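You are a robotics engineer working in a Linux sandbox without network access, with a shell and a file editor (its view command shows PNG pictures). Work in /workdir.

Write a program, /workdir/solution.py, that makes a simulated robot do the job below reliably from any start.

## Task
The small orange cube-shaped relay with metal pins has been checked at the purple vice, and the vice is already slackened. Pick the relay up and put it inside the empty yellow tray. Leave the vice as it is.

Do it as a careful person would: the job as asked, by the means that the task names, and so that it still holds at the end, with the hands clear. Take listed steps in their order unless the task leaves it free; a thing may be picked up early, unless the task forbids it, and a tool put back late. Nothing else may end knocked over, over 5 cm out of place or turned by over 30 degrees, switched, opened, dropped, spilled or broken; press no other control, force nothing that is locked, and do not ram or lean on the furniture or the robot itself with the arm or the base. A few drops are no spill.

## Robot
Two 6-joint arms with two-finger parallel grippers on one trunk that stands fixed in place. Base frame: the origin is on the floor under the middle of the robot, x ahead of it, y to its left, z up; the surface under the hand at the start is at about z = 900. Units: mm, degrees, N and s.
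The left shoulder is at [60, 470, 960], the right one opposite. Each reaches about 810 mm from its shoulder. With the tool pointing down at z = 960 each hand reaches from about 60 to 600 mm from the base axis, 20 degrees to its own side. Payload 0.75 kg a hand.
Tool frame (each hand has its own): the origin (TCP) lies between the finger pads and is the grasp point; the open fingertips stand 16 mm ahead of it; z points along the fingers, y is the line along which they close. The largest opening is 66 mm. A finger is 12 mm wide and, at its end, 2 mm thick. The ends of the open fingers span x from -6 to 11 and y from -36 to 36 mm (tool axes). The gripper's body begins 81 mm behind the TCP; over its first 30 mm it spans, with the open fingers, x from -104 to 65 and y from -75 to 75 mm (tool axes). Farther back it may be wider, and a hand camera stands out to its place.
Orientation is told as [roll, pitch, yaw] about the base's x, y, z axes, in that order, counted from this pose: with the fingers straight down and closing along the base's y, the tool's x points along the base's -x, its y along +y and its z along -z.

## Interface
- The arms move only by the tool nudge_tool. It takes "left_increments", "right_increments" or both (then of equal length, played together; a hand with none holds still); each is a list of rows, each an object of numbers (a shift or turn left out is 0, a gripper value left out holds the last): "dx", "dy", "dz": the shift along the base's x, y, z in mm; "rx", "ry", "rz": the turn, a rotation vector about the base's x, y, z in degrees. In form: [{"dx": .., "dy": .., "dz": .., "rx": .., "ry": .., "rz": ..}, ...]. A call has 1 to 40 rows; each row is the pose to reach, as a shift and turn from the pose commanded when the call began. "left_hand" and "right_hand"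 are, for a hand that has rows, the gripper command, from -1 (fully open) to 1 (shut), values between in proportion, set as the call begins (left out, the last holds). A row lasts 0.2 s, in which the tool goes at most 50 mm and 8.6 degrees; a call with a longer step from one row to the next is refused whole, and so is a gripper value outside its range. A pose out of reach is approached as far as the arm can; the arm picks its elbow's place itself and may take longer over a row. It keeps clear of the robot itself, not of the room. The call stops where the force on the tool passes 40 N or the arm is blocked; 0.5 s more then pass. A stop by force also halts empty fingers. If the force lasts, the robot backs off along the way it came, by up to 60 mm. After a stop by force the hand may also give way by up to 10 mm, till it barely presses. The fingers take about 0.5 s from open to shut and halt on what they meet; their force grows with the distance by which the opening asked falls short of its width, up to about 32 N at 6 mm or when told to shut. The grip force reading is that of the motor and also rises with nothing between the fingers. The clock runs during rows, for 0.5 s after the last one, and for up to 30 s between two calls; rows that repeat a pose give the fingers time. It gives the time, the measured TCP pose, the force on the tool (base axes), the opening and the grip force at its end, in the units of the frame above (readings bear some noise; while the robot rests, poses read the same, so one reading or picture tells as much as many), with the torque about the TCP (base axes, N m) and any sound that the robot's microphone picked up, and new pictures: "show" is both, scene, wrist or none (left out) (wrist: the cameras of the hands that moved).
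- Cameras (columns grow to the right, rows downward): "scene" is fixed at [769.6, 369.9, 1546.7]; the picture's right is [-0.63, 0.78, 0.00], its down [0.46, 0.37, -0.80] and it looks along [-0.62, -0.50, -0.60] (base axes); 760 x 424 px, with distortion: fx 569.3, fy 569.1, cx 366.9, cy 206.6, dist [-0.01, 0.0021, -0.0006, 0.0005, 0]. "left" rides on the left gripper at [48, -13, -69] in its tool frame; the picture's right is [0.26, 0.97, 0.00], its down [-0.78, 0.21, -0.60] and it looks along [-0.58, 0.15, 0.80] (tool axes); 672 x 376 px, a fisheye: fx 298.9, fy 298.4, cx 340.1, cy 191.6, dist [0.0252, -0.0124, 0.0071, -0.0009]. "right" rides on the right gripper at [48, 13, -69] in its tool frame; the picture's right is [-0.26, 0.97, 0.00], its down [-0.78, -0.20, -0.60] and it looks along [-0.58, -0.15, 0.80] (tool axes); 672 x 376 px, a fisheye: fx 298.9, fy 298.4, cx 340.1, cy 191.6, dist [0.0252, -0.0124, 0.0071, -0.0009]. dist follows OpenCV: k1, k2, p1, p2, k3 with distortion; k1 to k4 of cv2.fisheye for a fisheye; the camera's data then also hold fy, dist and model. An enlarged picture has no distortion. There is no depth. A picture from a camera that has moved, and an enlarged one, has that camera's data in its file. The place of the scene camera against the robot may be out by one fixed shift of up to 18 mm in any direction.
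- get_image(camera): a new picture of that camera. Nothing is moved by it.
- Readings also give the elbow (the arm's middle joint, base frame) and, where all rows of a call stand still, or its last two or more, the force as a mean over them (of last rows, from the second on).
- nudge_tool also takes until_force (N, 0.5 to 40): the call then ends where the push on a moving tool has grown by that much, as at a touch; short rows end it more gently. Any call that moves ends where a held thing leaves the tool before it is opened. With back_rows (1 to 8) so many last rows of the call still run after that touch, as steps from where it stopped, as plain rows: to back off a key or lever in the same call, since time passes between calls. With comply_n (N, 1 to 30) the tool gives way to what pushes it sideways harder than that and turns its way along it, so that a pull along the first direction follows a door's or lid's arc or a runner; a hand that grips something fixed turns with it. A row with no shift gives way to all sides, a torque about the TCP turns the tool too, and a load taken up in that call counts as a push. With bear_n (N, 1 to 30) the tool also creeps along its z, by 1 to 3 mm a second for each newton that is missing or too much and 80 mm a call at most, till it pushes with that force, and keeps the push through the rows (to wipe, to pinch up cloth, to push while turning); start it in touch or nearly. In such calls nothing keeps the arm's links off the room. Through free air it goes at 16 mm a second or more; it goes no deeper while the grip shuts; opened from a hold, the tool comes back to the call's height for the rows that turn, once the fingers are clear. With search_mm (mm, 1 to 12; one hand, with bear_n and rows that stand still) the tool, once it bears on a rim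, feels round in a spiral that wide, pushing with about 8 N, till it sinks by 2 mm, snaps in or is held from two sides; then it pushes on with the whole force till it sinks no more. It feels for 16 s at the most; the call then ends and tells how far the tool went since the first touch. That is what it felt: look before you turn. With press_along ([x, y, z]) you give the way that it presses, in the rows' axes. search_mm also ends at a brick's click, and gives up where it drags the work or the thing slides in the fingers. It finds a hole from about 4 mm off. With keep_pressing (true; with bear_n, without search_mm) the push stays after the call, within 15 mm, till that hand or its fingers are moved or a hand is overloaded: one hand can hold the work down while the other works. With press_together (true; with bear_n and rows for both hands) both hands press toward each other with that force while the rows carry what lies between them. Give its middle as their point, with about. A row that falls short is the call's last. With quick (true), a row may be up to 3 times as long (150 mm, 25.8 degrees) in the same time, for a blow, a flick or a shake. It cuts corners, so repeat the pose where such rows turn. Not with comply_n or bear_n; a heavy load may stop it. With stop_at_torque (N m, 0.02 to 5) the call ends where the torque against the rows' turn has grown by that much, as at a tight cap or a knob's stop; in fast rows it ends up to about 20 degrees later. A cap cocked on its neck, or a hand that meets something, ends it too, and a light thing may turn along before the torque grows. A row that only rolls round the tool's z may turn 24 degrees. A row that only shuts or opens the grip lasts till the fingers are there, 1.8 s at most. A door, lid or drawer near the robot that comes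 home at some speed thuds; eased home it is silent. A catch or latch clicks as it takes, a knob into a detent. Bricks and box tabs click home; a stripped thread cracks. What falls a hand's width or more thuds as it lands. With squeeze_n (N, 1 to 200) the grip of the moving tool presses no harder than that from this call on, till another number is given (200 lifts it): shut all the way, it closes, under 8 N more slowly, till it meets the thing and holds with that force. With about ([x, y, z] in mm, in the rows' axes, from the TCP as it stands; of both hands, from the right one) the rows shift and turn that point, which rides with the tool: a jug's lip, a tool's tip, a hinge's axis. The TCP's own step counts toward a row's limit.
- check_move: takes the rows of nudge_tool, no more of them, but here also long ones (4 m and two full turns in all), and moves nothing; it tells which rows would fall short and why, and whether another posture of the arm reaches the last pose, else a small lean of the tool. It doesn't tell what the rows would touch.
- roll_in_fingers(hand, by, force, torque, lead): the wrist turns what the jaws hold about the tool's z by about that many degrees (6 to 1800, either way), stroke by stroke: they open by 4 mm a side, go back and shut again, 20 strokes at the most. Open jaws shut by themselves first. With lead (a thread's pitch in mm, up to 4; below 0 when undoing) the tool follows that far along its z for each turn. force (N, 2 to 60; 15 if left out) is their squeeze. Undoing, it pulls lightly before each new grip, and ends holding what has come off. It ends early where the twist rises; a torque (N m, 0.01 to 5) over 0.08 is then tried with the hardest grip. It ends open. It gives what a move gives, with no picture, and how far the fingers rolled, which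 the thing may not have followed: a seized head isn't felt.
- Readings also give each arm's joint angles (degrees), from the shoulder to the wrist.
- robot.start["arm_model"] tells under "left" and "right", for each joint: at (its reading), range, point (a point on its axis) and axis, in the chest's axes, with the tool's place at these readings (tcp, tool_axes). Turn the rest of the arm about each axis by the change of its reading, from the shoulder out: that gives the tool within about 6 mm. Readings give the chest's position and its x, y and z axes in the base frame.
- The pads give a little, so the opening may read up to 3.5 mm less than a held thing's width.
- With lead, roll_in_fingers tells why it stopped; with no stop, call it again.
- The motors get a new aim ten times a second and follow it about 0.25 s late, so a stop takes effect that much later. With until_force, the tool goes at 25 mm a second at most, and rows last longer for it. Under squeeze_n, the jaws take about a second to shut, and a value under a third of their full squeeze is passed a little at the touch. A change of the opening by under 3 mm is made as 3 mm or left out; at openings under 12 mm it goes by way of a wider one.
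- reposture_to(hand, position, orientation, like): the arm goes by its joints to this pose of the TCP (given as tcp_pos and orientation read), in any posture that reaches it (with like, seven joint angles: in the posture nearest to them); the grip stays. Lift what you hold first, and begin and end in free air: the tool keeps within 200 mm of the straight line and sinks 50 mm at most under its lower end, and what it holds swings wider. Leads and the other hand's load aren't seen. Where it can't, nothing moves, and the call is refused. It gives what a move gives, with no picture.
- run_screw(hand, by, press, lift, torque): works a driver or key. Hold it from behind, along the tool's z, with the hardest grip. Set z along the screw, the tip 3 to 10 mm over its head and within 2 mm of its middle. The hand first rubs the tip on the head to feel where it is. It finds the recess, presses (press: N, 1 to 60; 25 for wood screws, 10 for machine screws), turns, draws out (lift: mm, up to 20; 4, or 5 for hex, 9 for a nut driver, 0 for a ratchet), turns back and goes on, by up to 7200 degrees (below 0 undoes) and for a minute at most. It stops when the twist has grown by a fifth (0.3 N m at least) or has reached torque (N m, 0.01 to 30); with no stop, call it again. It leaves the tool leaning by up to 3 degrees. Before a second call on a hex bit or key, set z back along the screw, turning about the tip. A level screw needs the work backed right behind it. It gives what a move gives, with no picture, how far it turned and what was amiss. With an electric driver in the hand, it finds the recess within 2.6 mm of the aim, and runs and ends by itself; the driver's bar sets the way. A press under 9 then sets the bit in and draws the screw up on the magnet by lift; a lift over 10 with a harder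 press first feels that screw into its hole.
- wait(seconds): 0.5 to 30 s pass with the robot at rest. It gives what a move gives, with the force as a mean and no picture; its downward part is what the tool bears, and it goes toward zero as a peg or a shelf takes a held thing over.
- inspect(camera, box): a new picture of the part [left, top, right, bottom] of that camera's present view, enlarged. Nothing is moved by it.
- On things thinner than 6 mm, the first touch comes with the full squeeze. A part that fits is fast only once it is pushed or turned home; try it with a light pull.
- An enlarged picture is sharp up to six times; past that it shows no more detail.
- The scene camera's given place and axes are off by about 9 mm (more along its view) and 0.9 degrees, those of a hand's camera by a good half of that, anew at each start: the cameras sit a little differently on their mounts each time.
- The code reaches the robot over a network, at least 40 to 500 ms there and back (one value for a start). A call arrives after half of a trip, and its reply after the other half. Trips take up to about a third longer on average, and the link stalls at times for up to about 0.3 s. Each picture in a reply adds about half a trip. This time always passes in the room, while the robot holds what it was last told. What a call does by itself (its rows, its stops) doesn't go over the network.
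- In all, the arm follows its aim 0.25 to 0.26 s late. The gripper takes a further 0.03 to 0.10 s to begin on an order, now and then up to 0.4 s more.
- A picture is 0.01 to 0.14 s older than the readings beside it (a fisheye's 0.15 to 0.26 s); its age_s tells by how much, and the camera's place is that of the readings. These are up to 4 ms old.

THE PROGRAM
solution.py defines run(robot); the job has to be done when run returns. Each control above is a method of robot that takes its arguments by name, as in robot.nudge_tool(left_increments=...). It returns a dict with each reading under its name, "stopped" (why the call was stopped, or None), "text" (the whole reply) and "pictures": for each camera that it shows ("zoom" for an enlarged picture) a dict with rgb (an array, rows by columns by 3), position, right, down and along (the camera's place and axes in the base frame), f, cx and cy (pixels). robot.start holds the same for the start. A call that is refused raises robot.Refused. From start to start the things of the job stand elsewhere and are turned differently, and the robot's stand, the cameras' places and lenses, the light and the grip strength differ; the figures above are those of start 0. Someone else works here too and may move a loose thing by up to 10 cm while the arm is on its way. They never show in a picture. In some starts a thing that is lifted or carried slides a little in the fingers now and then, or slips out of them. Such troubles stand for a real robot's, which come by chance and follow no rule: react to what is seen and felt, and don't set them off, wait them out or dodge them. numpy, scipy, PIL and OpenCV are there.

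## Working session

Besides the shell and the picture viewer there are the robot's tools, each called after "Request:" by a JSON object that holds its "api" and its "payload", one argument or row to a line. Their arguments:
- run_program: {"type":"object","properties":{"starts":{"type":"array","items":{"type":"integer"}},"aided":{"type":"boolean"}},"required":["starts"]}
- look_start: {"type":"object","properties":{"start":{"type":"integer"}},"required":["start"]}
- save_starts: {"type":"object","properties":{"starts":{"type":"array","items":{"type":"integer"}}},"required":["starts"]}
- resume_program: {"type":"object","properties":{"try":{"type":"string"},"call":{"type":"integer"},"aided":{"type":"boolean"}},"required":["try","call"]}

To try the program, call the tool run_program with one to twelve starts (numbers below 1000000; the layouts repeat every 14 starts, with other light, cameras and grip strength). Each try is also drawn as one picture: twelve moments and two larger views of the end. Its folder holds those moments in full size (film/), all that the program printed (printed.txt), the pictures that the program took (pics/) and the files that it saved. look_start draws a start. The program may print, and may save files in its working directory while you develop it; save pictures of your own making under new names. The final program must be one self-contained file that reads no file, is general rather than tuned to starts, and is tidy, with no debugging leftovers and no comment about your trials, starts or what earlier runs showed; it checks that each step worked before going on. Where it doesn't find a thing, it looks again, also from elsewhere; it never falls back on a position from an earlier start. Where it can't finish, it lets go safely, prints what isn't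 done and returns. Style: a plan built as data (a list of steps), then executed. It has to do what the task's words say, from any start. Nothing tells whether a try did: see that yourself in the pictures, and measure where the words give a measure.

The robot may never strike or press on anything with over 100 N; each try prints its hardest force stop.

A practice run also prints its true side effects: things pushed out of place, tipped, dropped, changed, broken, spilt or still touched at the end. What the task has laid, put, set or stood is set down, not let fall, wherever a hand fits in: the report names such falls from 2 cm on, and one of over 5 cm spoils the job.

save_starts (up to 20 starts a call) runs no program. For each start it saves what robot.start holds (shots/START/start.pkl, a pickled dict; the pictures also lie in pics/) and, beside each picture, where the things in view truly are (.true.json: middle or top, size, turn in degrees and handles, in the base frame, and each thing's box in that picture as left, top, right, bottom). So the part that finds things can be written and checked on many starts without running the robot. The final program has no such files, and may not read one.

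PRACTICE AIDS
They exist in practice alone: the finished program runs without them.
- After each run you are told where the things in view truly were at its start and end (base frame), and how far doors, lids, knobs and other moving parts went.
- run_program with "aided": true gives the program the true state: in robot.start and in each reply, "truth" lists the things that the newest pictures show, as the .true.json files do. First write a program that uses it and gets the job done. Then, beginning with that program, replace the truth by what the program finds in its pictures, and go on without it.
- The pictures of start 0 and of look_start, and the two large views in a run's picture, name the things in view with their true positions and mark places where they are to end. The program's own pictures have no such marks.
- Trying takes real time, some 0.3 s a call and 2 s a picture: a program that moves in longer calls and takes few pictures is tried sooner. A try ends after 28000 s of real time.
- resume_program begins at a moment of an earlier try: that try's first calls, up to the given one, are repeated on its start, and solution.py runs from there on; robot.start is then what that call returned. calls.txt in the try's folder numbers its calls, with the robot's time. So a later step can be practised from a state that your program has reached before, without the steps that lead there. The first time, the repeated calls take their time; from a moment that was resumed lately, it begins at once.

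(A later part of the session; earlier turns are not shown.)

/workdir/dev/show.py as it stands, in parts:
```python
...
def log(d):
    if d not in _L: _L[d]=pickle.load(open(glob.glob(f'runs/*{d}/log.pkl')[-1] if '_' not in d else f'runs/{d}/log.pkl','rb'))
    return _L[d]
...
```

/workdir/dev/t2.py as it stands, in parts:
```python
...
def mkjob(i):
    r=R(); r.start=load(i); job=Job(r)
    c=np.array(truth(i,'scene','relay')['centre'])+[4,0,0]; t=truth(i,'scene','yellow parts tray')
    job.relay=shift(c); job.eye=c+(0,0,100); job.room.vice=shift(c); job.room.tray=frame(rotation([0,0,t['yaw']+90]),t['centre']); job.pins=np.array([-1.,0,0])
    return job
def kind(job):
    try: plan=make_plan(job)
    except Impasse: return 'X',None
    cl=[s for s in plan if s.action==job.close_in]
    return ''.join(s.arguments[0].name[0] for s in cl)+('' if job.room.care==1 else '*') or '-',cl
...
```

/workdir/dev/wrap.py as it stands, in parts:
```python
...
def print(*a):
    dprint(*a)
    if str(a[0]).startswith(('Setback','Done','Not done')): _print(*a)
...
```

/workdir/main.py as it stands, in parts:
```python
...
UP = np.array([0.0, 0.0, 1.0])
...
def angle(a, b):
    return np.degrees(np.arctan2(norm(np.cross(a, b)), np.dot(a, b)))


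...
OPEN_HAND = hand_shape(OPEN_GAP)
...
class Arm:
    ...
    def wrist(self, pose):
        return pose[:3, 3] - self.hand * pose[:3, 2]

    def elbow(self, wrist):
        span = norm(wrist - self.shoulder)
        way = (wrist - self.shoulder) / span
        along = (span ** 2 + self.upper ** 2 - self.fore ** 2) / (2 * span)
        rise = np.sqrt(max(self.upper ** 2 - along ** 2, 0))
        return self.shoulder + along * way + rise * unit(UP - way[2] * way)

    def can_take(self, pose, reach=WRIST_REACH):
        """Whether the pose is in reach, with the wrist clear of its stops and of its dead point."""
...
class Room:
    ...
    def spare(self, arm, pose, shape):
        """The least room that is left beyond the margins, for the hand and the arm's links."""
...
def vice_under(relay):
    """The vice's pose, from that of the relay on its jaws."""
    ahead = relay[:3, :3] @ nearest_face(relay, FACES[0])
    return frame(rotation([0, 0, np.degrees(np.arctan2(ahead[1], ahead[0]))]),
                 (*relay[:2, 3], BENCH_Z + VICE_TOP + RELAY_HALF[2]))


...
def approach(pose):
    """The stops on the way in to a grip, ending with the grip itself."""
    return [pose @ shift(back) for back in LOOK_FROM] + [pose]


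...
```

Request:
{"api": "run_program", "payload": {
  "starts": [20,21,22,23,24,25,27,29,30,32]
}}

```text
start 20: the program ran to its end; ended at 100 s after 53 calls; force stops 0; side effects: none; picture: runs/008_start20/film.png
truly, at the start (base frame, mm): relay middle [232.0, 80.0, 1064.0], turned -90.0 degrees; yellow parts tray middle [352.0, -130.0, 918.0], turned -172.0 degrees; tin can middle [449.0, 476.0, 967.0], turned -90.0 degrees; wide tape roll middle [351.0, 343.0, 946.0], turned -90.0 degrees; tap wrench middle [337.0, 562.0, 919.0], turned -60.0 degrees; welding rod stub middle [459.0, 477.0, 942.0], turned -85.0 degrees; thread die middle [294.0, 565.0, 904.0], turned -90.0 degrees; steel shim middle [436.0, 580.0, 901.0], turned -66.0 degrees; vice jaw middle [261.0, 75.0, 977.0], slid to 12.0 (shut 0.0, open 80.0); white filler rod middle [480.0, 550.0, 904.0], turned 13.0 degrees; plastic offcut middle [310.0, 681.0, 902.0], turned -122.0 degrees; bent steel pipe middle [295.0, 249.0, 909.0], turned -90.0 degrees; drill bit middle [256.0, 680.0, 902.0], turned 6.0 degrees; drill bit middle [254.0, 686.0, 902.0], turned 6.0 degrees; hex nut middle [361.0, 698.0, 909.0], turned 17.0 degrees; drill bit middle [253.0, 693.0, 902.0], turned 6.0 degrees
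truly, at the end (base frame, mm): relay middle [350.0, -118.0, 917.0], turned -147.0 degrees; yellow parts tray middle [351.0, -129.0, 918.0], turned -172.0 degrees; wide tape roll middle [351.0, 343.0, 946.0], turned -90.0 degrees; tap wrench middle [337.0, 562.0, 919.0], turned -60.0 degrees; tin can middle [449.0, 476.0, 967.0], turned -90.0 degrees; thread die middle [294.0, 565.0, 904.0], turned -90.0 degrees; bent steel pipe middle [295.0, 249.0, 909.0], turned -90.0 degrees; steel shim middle [436.0, 580.0, 901.0], turned -66.0 degrees; drill bit middle [256.0, 680.0, 902.0], turned 6.0 degrees; drill bit middle [254.0, 686.0, 902.0], turned 6.0 degrees; long screw middle [295.0, 207.0, 903.0], turned -32.0 degrees; plastic offcut middle [310.0, 681.0, 902.0], turned -122.0 degrees; steel pin middle [379.0, 233.0, 905.0], turned 7.0 degrees; drill bit middle [253.0, 693.0, 902.0], turned 6.0 degrees; drill bit middle [252.0, 700.0, 902.0], turned 6.0 degrees; drill bit middle [251.0, 706.0, 902.0], turned 6.0 degrees
truly, parts that move: vice jaw slides from 0 (shut) to 80 (open) mm: 12 at the start, 12 to 12 on the way, 12 at the end; vice screw bar turns from 0 (shut) to 200 (open) degrees: 720 at the start, 720 to 720 on the way, 720 at the end
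Setback: the fingers shut to 35 mm, which is no grip on the relay's body
Done: the relay lies in the yellow tray.

start 21: the program ran to its end; ended at 91 s after 52 calls; force stops 0; side effects: none; picture: runs/008_start21/film.png
truly, at the start (base frame, mm): relay middle [482.0, 130.0, 1064.0], turned -90.0 degrees; yellow parts tray middle [556.0, -90.0, 918.0], turned 20.0 degrees; vice screw bar middle [400.0, 125.0, 952.0], turned to 720.0 degrees (shut 0.0, open 200.0); drill bit middle [506.0, 730.0, 902.0], turned 6.0 degrees; drill bit middle [505.0, 736.0, 902.0], turned 6.0 degrees; drill bit middle [503.0, 743.0, 902.0], turned 6.0 degrees; drill bit middle [502.0, 750.0, 902.0], turned 6.0 degrees; drill bit middle [501.0, 756.0, 902.0], turned 6.0 degrees; drill bit middle [500.0, 763.0, 902.0], turned 6.0 degrees; drill bit middle [499.0, 769.0, 902.0], turned 6.0 degrees; vice jaw middle [511.0, 125.0, 977.0], slid to 12.0 (shut 0.0, open 80.0); thread die middle [544.0, 615.0, 904.0], turned -90.0 degrees; plastic offcut middle [560.0, 731.0, 902.0], turned -122.0 degrees; tap wrench middle [587.0, 612.0, 919.0], turned -60.0 degrees; hex nut middle [611.0, 748.0, 909.0], turned 17.0 degrees
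truly, at the end (base frame, mm): relay middle [552.0, -116.0, 922.0], turned -147.0 degrees; yellow parts tray middle [556.0, -90.0, 918.0], turned 20.0 degrees; vice screw bar middle [400.0, 125.0, 952.0], turned to 720.0 degrees (shut 0.0, open 200.0); wide tape roll middle [601.0, 393.0, 946.0], turned -90.0 degrees; bent steel pipe middle [545.0, 299.0, 909.0], turned -90.0 degrees
truly, parts that move: vice screw bar turns from 0 (shut) to 200 (open) degrees: 720 at the start, 720 to 720 on the way, 720 at the end; vice jaw slides from 0 (shut) to 80 (open) mm: 12 at the start, 12 to 12 on the way, 12 at the end
Setback: the relay is not seen in the tray
Done: the relay lies in the yellow tray.

start 22: the program ran to its end; ended at 113 s after 54 calls; force stops 0; side effects: none; picture: runs/008_start22/film.png
truly, at the start (base frame, mm): relay middle [382.0, 130.0, 1064.0], turned -90.0 degrees; yellow parts tray middle [444.0, -93.0, 918.0], turned 91.0 degrees; vice screw bar middle [300.0, 125.0, 952.0], turned to 720.0 degrees (shut 0.0, open 200.0); vice jaw middle [411.0, 125.0, 977.0], slid to 12.0 (shut 0.0, open 80.0); long screw middle [446.0, 257.0, 903.0], turned -32.0 degrees; bent steel pipe middle [445.0, 299.0, 909.0], turned -90.0 degrees; plastic plug middle [528.0, 249.0, 903.0], turned -90.0 degrees; steel pin middle [529.0, 283.0, 905.0], turned 7.0 degrees; wide tape roll middle [501.0, 393.0, 946.0], turned -90.0 degrees
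truly, at the end (base frame, mm): relay middle [447.0, -95.0, 922.0], turned -140.0 degrees; yellow parts tray middle [444.0, -93.0, 918.0], turned 91.0 degrees; wide tape roll middle [501.0, 393.0, 946.0], turned -90.0 degrees; bent steel pipe middle [445.0, 299.0, 909.0], turned -90.0 degrees; thread die middle [444.0, 615.0, 904.0], turned -90.0 degrees; long screw middle [446.0, 257.0, 903.0], turned -32.0 degrees; vice screw bar middle [300.0, 125.0, 952.0], turned to 720.0 degrees (shut 0.0, open 200.0); vice jaw middle [411.0, 125.0, 977.0], slid to 12.0 (shut 0.0, open 80.0); tin can middle [599.0, 526.0, 967.0], turned -90.0 degrees; steel pin middle [529.0, 283.0, 905.0], turned 7.0 degrees
truly, parts that move: vice screw bar turns from 0 (shut) to 200 (open) degrees: 720 at the start, 720 to 720 on the way, 720 at the end; vice jaw slides from 0 (shut) to 80 (open) mm: 12 at the start, 12 to 12 on the way, 12 at the end
Done: the relay lies in the yellow tray.

start 23: the program ran to its end; ended at 52 s after 33 calls; force stops 0; side effects: none; picture: runs/008_start23/film.png
truly, at the start (base frame, mm): relay middle [432.0, 580.0, 1064.0], turned -90.0 degrees; yellow parts tray middle [514.0, 390.0, 918.0], turned 19.0 degrees; vice screw bar middle [350.0, 575.0, 952.0], turned to 720.0 degrees (shut 0.0, open 200.0); vice jaw middle [461.0, 575.0, 977.0], slid to 12.0 (shut 0.0, open 80.0); long screw middle [495.0, 707.0, 903.0], turned -32.0 degrees; bent steel pipe middle [495.0, 749.0, 909.0], turned -90.0 degrees; plastic plug middle [578.0, 699.0, 903.0], turned -90.0 degrees
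truly, at the end (base frame, mm): relay middle [506.0, 386.0, 917.0], turned -80.0 degrees; yellow parts tray middle [514.0, 390.0, 918.0], turned 19.0 degrees; vice screw bar middle [350.0, 575.0, 952.0], turned to 720.0 degrees (shut 0.0, open 200.0); vice jaw middle [461.0, 575.0, 977.0], slid to 12.0 (shut 0.0, open 80.0)
truly, parts that move: vice screw bar turns from 0 (shut) to 200 (open) degrees: 720 at the start, 720 to 720 on the way, 720 at the end; vice jaw slides from 0 (shut) to 80 (open) mm: 12 at the start, 12 to 12 on the way, 12 at the end
Done: the relay lies in the yellow tray.

start 24: the program ran to its end; ended at 64 s after 38 calls; force stops 0; side effects: none; picture: runs/008_start24/film.png
truly, at the start (base frame, mm): relay middle [332.0, 180.0, 1064.0], turned -90.0 degrees; yellow parts tray middle [427.0, -122.0, 918.0], turned 55.0 degrees; vice screw bar middle [250.0, 175.0, 952.0], turned to 720.0 degrees (shut 0.0, open 200.0); vice jaw middle [361.0, 175.0, 977.0], slid to 12.0 (shut 0.0, open 80.0); bent steel pipe middle [395.0, 349.0, 909.0], turned -90.0 degrees; steel pin middle [479.0, 333.0, 905.0], turned 7.0 degrees; wide tape roll middle [451.0, 443.0, 946.0], turned -90.0 degrees
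truly, at the end (base frame, mm): relay middle [416.0, -111.0, 917.0], turned -128.0 degrees; yellow parts tray middle [427.0, -122.0, 918.0], turned 55.0 degrees; vice screw bar middle [250.0, 175.0, 952.0], turned to 720.0 degrees (shut 0.0, open 200.0); vice jaw middle [361.0, 175.0, 977.0], slid to 12.0 (shut 0.0, open 80.0)
truly, parts that move: vice screw bar turns from 0 (shut) to 200 (open) degrees: 720 at the start, 720 to 720 on the way, 720 at the end; vice jaw slides from 0 (shut) to 80 (open) mm: 12 at the start, 12 to 12 on the way, 12 at the end
Setback: the relay is not seen in the tray
Done: the relay lies in the yellow tray.

start 25: the program ran to its end; ended at 108 s after 64 calls; force stops 0; side effects: none; picture: runs/008_start25/film.png
truly, at the start (base frame, mm): relay middle [332.0, 180.0, 1064.0], turned -90.0 degrees; yellow parts tray middle [452.0, -132.0, 918.0], turned -45.0 degrees; vice jaw middle [361.0, 175.0, 977.0], slid to 12.0 (shut 0.0, open 80.0); vice screw bar middle [250.0, 175.0, 952.0], turned to 720.0 degrees (shut 0.0, open 200.0); bent steel pipe middle [395.0, 349.0, 909.0], turned -90.0 degrees; steel pin middle [479.0, 333.0, 905.0], turned 7.0 degrees; wide tape roll middle [451.0, 443.0, 946.0], turned -90.0 degrees
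truly, at the end (base frame, mm): relay middle [463.0, -125.0, 922.0], turned -141.0 degrees; yellow parts tray middle [452.0, -132.0, 918.0], turned -45.0 degrees; vice screw bar middle [250.0, 175.0, 952.0], turned to 720.0 degrees (shut 0.0, open 200.0); vice jaw middle [361.0, 175.0, 977.0], slid to 12.0 (shut 0.0, open 80.0)
truly, parts that move: vice jaw slides from 0 (shut) to 80 (open) mm: 12 at the start, 12 to 12 on the way, 12 at the end; vice screw bar turns from 0 (shut) to 200 (open) degrees: 720 at the start, 720 to 720 on the way, 720 at the end
Setback: there is no room for this grip
Done: the relay lies in the yellow tray.

start 27: the program ran to its end; ended at 111 s after 63 calls; force stops 0; side effects: none; picture: runs/008_start27/film.png
truly, at the start (base frame, mm): relay middle [332.0, 80.0, 1064.0], turned -90.0 degrees; yellow parts tray middle [415.0, -231.0, 918.0], turned -174.0 degrees; wide tape roll middle [451.0, 343.0, 946.0], turned -90.0 degrees; thread die middle [394.0, 565.0, 904.0], turned -90.0 degrees; tap wrench middle [437.0, 562.0, 919.0], turned -60.0 degrees; tin can middle [549.0, 476.0, 967.0], turned -90.0 degrees; welding rod stub middle [544.0, 475.0, 941.0], turned -81.0 degrees; welding rod stub middle [559.0, 477.0, 942.0], turned -85.0 degrees; vice jaw middle [361.0, 75.0, 977.0], slid to 12.0 (shut 0.0, open 80.0); drill bit middle [356.0, 680.0, 902.0], turned 6.0 degrees; drill bit middle [354.0, 686.0, 902.0], turned 6.0 degrees; bent steel pipe middle [395.0, 249.0, 909.0], turned -90.0 degrees; drill bit middle [353.0, 693.0, 902.0], turned 6.0 degrees; vice screw bar middle [250.0, 75.0, 952.0], turned to 720.0 degrees (shut 0.0, open 200.0); drill bit middle [352.0, 700.0, 902.0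], turned 6.0 degrees; plastic offcut middle [410.0, 681.0, 902.0], turned -122.0 degrees
truly, at the end (base frame, mm): relay middle [408.0, -224.0, 922.0], turned -143.0 degrees; yellow parts tray middle [415.0, -231.0, 918.0], turned -174.0 degrees; wide tape roll middle [451.0, 343.0, 946.0], turned -90.0 degrees; tap wrench middle [437.0, 562.0, 919.0], turned -60.0 degrees; tin can middle [549.0, 476.0, 967.0], turned -90.0 degrees; welding rod stub middle [544.0, 475.0, 941.0], turned -81.0 degrees; welding rod stub middle [559.0, 477.0, 942.0], turned -85.0 degrees; steel shim middle [536.0, 580.0, 901.0], turned -66.0 degrees; vice screw bar middle [250.0, 75.0, 952.0], turned to 720.0 degrees (shut 0.0, open 200.0); vice jaw middle [361.0, 75.0, 977.0], slid to 12.0 (shut 0.0, open 80.0); plastic plug middle [478.0, 199.0, 903.0], turned -90.0 degrees
truly, parts that move: vice jaw slides from 0 (shut) to 80 (open) mm: 12 at the start, 12 to 12 on the way, 12 at the end; vice screw bar turns from 0 (shut) to 200 (open) degrees: 720 at the start, 720 to 720 on the way, 720 at the end
Done: the relay lies in the yellow tray.

start 29: the program ran to its end; ended at 56 s after 35 calls; force stops 0; side effects: none; picture: runs/008_start29/film.png
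truly, at the start (base frame, mm): relay middle [232.0, 180.0, 1064.0], turned -90.0 degrees; yellow parts tray middle [360.0, -34.0, 918.0], turned 11.0 degrees; vice jaw middle [261.0, 175.0, 977.0], slid to 12.0 (shut 0.0, open 80.0); vice screw bar middle [150.0, 175.0, 952.0], turned to 720.0 degrees (shut 0.0, open 200.0); long screw middle [295.0, 307.0, 903.0], turned -32.0 degrees; plastic plug middle [378.0, 299.0, 903.0], turned -90.0 degrees; bent steel pipe middle [295.0, 349.0, 909.0], turned -90.0 degrees; steel pin middle [379.0, 333.0, 905.0], turned 7.0 degrees; wide tape roll middle [351.0, 443.0, 946.0], turned -90.0 degrees; small pulley middle [545.0, 240.0, 910.0], turned -90.0 degrees; rubber pad middle [474.0, 376.0, 908.0], turned -72.0 degrees; nail middle [541.0, 287.0, 902.0], turned 74.0 degrees; cracked cart bracket middle [580.0, -349.0, 919.0], turned -82.0 degrees; plastic pipe stub middle [576.0, 328.0, 910.0], turned -106.0 degrees; ball bearing middle [610.0, 228.0, 906.0], turned -90.0 degrees
truly, at the end (base frame, mm): relay middle [361.0, -52.0, 917.0], turned -148.0 degrees; yellow parts tray middle [359.0, -33.0, 918.0], turned 11.0 degrees; wide tape roll middle [351.0, 443.0, 946.0], turned -90.0 degrees; bent steel pipe middle [295.0, 349.0, 909.0], turned -90.0 degrees; long screw middle [295.0, 307.0, 903.0], turned -32.0 degrees; steel pin middle [379.0, 333.0, 905.0], turned 7.0 degrees; vice jaw middle [261.0, 175.0, 977.0], slid to 12.0 (shut 0.0, open 80.0); plastic plug middle [378.0, 299.0, 903.0], turned -90.0 degrees; rubber pad middle [474.0, 376.0, 908.0], turned -72.0 degrees; vice screw bar middle [150.0, 175.0, 952.0], turned to 720.0 degrees (shut 0.0, open 200.0); cracked cart bracket middle [580.0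, -349.0, 919.0], turned -82.0 degrees; pump oil can middle [633.0, 474.0, 954.0], turned 48.0 degrees; nail middle [541.0, 287.0, 902.0], turned 74.0 degrees; plastic pipe stub middle [576.0, 328.0, 910.0], turned -106.0 degrees
truly, parts that move: vice jaw slides from 0 (shut) to 80 (open) mm: 12 at the start, 12 to 12 on the way, 12 at the end; vice screw bar turns from 0 (shut) to 200 (open) degrees: 720 at the start, 720 to 720 on the way, 720 at the end
Done: the relay lies in the yellow tray.

start 30: the program ran to its end; ended at 65 s after 37 calls; force stops 0; side effects: none; picture: runs/008_start30/film.png
truly, at the start (base frame, mm): relay middle [282.0, 230.0, 1064.0], turned -90.0 degrees; yellow parts tray middle [366.0, -98.0, 918.0], turned -9.0 degrees; vice jaw middle [311.0, 225.0, 977.0], slid to 12.0 (shut 0.0, open 80.0); vice screw bar middle [200.0, 225.0, 952.0], turned to 720.0 degrees (shut 0.0, open 200.0); long screw middle [345.0, 357.0, 903.0], turned -32.0 degrees; bent steel pipe middle [345.0, 399.0, 909.0], turned -90.0 degrees; plastic plug middle [428.0, 349.0, 903.0], turned -90.0 degrees; wide tape roll middle [401.0, 493.0, 946.0], turned -90.0 degrees; small pulley middle [595.0, 290.0, 910.0], turned -90.0 degrees; rubber pad middle [524.0, 426.0, 908.0], turned -72.0 degrees; cracked cart bracket middle [630.0, -299.0, 919.0], turned -82.0 degrees
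truly, at the end (base frame, mm): relay middle [359.0, -89.0, 917.0], turned -149.0 degrees; yellow parts tray middle [366.0, -98.0, 918.0], turned -9.0 degrees; bent steel pipe middle [345.0, 399.0, 909.0], turned -90.0 degrees; vice jaw middle [311.0, 225.0, 977.0], slid to 12.0 (shut 0.0, open 80.0); long screw middle [345.0, 357.0, 903.0], turned -32.0 degrees; vice screw bar middle [200.0, 225.0, 952.0], turned to 720.0 degrees (shut 0.0, open 200.0); cracked cart bracket middle [630.0, -299.0, 919.0], turned -82.0 degrees
truly, parts that move: vice jaw slides from 0 (shut) to 80 (open) mm: 12 at the start, 12 to 12 on the way, 12 at the end; vice screw bar turns from 0 (shut) to 200 (open) degrees: 720 at the start, 720 to 720 on the way, 720 at the end
Done: the relay lies in the yellow tray.

start 32: the program ran to its end; ended at 17 s after 8 calls; force stops 0; side effects: none; picture: runs/008_start32/film.png
truly, at the start (base frame, mm): relay middle [482.0, 30.0, 1064.0], turned -90.0 degrees; yellow parts tray middle [595.0, -257.0, 918.0], turned -65.0 degrees; vice screw bar middle [400.0, 25.0, 952.0], turned to 720.0 degrees (shut 0.0, open 200.0); thread die middle [544.0, 515.0, 904.0], turned -90.0 degrees; drill bit middle [506.0, 630.0, 902.0], turned 6.0 degrees; drill bit middle [505.0, 636.0, 902.0], turned 6.0 degrees; vice jaw middle [511.0, 25.0, 977.0], slid to 12.0 (shut 0.0, open 80.0); drill bit middle [503.0, 643.0, 902.0], turned 6.0 degrees; drill bit middle [502.0, 650.0, 902.0], turned 6.0 degrees; tap wrench middle [587.0, 512.0, 919.0], turned -60.0 degrees; drill bit middle [501.0, 656.0, 902.0], turned 6.0 degrees; drill bit middle [500.0, 663.0, 902.0], turned 6.0 degrees; drill bit middle [499.0, 669.0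, 902.0], turned 6.0 degrees; plastic offcut middle [560.0, 631.0, 902.0], turned -122.0 degrees; wide tape roll middle [601.0, 293.0, 946.0], turned -90.0 degrees; hex nut middle [611.0, 648.0, 909.0], turned 17.0 degrees
truly, at the end (base frame, mm): relay middle [482.0, 30.0, 1064.0], turned -90.0 degrees; yellow parts tray middle [595.0, -257.0, 918.0], turned -65.0 degrees; thread die middle [544.0, 515.0, 904.0], turned -90.0 degrees; drill bit middle [506.0, 630.0, 902.0], turned 6.0 degrees; drill bit middle [505.0, 636.0, 902.0], turned 6.0 degrees; drill bit middle [503.0, 643.0, 902.0], turned 6.0 degrees; tap wrench middle [587.0, 512.0, 919.0], turned -60.0 degrees; drill bit middle [502.0, 650.0, 902.0], turned 6.0 degrees; drill bit middle [501.0, 656.0, 902.0], turned 6.0 degrees; drill bit middle [500.0, 663.0, 902.0], turned 6.0 degrees; drill bit middle [499.0, 669.0, 902.0], turned 6.0 degrees; wide tape roll middle [601.0, 293.0, 946.0], turned -90.0 degrees
truly, parts that move: vice screw bar turns from 0 (shut) to 200 (open) degrees: 720 at the start, 720 to 720 on the way, 720 at the end; vice jaw slides from 0 (shut) to 80 (open) mm: 12 at the start, 12 to 12 on the way, 12 at the end
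Setback: there is no room for this grip
Not done: the relay has not been seen safely in the yellow tray, since the arms cannot reach both the relay and the tray.
```

```bash
cd /workdir; echo 32; cut -c1-130 runs/008_start32/dev.txt; echo 20; sed -n '1,/Setback/p' runs/008_start20/dev.txt | cut -c1-130;  sed -n '/Setback/,/lift the/p' runs/008_start20/dev.txt | grep -v 't=' | cut -c1-130; for s in 21 24; do echo $s; sed -n '/see that/,$p' runs/008_start$s/dev.txt | cut -c1-130; done; echo 25; sed -n '1,/Setback/p' runs/008_start25/dev.txt | tail -8| cut -c1-130
```

```text
32
      relay[2] [495.2, 34.9, 1090.6] rot [-1.5, 0.8, 1.3] score 0.66
      tray[4] [586.8, -256.9, 918.0] rot [-0.0, 0.0, 25.0] score 0.67
move the free hand aside
    t=5.9 r n=12 [252.4, -442.4, 1182.0] [0.5, 0.3, 0.1] F=[10, 3, 10] gap=66.0,66.0   
close in on the relay
    t=10.5 l n=20 [373.1, 33.7, 1119.9] [1.8, -45.0, 0.0] F=[-9, 23, -12] gap=66.0,66.0   
      offset [-5.25  5.25 -2.5 ]
      relay[9] [488.4, 13.2, 1086.9] rot [3.6, -7.4, -2.6] score 0.69
Setback: there is no room for this grip
take the empty fingers away
set the relay down safely
clear the left hand away
    t=16.6 l n=20 [253.9, 441.1, 1184.4] [-0.7, -0.2, 1.0] F=[6, -3, 6] gap=66.0,66.0   
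clear the right hand away
Not done: the relay has not been seen safely in the yellow tray, since the arms cannot reach both the relay and the tray.
20
      relay[2] [235.6, 86.2, 1081.9] rot [1.0, 2.2, -0.4] score 0.69
      tray[4] [337.4, -129.0, 918.0] rot [0.0, 0.0, 98.5] score 0.68
move the free hand aside
close in on the relay
    t=9.8 r n=23 [215.3, -2.2, 1149.2] [1.3, -29.5, 89.2] F=[-5, -14, -8] gap=66.1,66.1   
      offset [ 2.    0.75 -8.  ]
      relay[8] [232.7, 84.7, 1070.0] rot [2.3, 1.7, 0.1] score 0.58
    t=14.4 r n=8 [234.1, 54.0, 1112.5] [1.7, -32.1, 89.2] F=[-7, -19, -9] gap=66.1,66.1   
      offset [ 2.    0.75 -8.5 ]
      relay[12] [234.4, 81.5, 1070.8] rot [2.2, 1.7, 0.2] score 0.65
    t=18.8 r n=6 [234.4, 77.8, 1080.4] [2.0, -32.5, 89.2] F=[-6, -16, -4] gap=66.1,66.1   
      relay[16] [236.0, 80.7, 1070.2] rot [2.4, 1.9, -0.8] score 0.66
grip the relay
    t=22.1 r n=4 [233.9, 78.6, 1080.3] [1.9, -32.5, 89.3] F=[-7, -19, -1] gap=66.1,35.3 {'right_hand': 1.0}  
Setback: the fingers shut to 35 mm, which is no grip on the relay's body
Setback: the fingers shut to 35 mm, which is no grip on the relay's body
move the free hand aside
close in on the relay
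      offset [ 0.25 -1.5  -1.5 ]
      relay[24] [241.8, 81.6, 1066.9] rot [1.9, -1.9, -4.0] score 0.62
      offset [ 0.25 -1.5  -1.5 ]
      relay[28] [242.7, 80.9, 1065.9] rot [2.6, -3.1, -5.2] score 0.63
      relay[32] [241.4, 81.3, 1066.5] rot [2.1, -3.1, -3.9] score 0.63
      relay[36] [242.9, 81.0, 1065.3] rot [3.6, -3.5, -3.0] score 0.63
      relay[40] [242.6, 80.9, 1065.3] rot [3.7, -3.6, -3.1] score 0.63
      relay[44] [242.7, 80.9, 1065.7] rot [2.4, -3.0, -4.1] score 0.56
grip the relay
      pad in relay [ 1.1 -0.2  1.2] pins [-1. -0. -0.]
lift the relay
21
see that the relay lies in the tray
    t=82.5 r n=9 [479.4, -165.0, 1111.6] [0.2, -18.3, 37.2] F=[16, 14, 8] gap=65.9,46.1   
      relay[61] None score 0.49
      relay[63] None score 0.26
Setback: the relay is not seen in the tray
      relay[66] [535.4, -127.5, 903.4] rot [-0.3, 0.2, 32.4] score 0.53
      tray[68] [555.5, -100.9, 918.0] rot [0.0, 0.0, 109.8] score 0.71
clear the left hand away
clear the right hand away
    t=91.2 r n=17 [248.6, -446.4, 1199.5] [-0.1, -2.0, 0.3] F=[9, 3, 9] gap=65.9,46.1   
Done: the relay lies in the yellow tray.
24
see that the relay lies in the tray
    t=52.6 l n=10 [371.0, -7.9, 1124.5] [-0.8, -24.6, -57.2] F=[5, -8, -1] gap=46.0,66.1   
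      relay[42] None score 0.47
      relay[44] None score 0.48
      relay[46] None score 0.27
Setback: the relay is not seen in the tray
      relay[49] [427.5, -106.7, 916.3] rot [-0.1, 0.4, -37.1] score 0.57
      tray[51] [435.4, -116.5, 918.0] rot [-0.0, -0.0, 145.0] score 0.69
clear the left hand away
    t=64.0 l n=21 [252.5, 447.3, 1203.6] [0.2, -1.8, -0.2] F=[9, -3, 8] gap=46.0,66.1   
clear the right hand away
Done: the relay lies in the yellow tray.
25
    t=31.6 l n=24 [395.2, 5.9, 1148.0] [59.6, -50.8, -133.9] F=[-12, 10, -5] gap=26.9,66.0   
      relay[30] [396.9, 1.1, 1145.0] rot [4.6, -48.0, -87.2] score 0.62
      pad in relay [-0.9  0.5 -3.1] z [ 0.59  0.03 -0.81]
close in with the other hand
    t=37.3 r n=20 [329.0, -96.5, 1163.7] [70.0, -39.5, -10.7] F=[2, -3, 6] gap=26.9,66.0   
      offset [1.  6.5 6.5]
      relay[34] [402.7, -6.6, 1140.2] rot [4.4, -49.0, -88.2] score 0.56
Setback: there is no room for this grip
```

```bash
cd /workdir && python3 dev/show.py 008_start21:61,63,66 008_start24:42,44,46,49 008_start20:8 && python3 - <<'E'
import sys
sys.path.insert(0,'dev')
from t2 import *
import show
L=show.log('008_start25')
job=mkjob(11); k,cl=kind(job); arm,grip=cl[1].arguments
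job.room.vice=vice_under(L[8][2] if L[8][0]=='relay' else L[9][2]); print(job.room.vice[:3,3])
for P in approach(L[34][2]@grip):
    w=arm.wrist(P); fa=w-arm.elbow(w); h=np.cross(fa,P[:3,2])
    print(arm.can_take(P,602),round(job.room.spare(arm,P,OPEN_HAND)),round(norm(w-arm.shoulder)),round(angle(fa,P[:3,2])),round(angle(h,P[:3,1])),round(angle(h,np.cross(UP,w-arm.shoulder))))
print(grip.round(2))
E
```

```text
[ 323.59986909  164.94193984 1064.        ]
True 124 372 21 31 74
True 123 422 21 29 72
False 116 452 19 27 71
[[-0.26  0.   -0.97  9.47]
 [-0.97  0.    0.26  0.57]
 [ 0.    1.    0.    0.  ]
 [ 0.    0.    0.    1.  ]]
```

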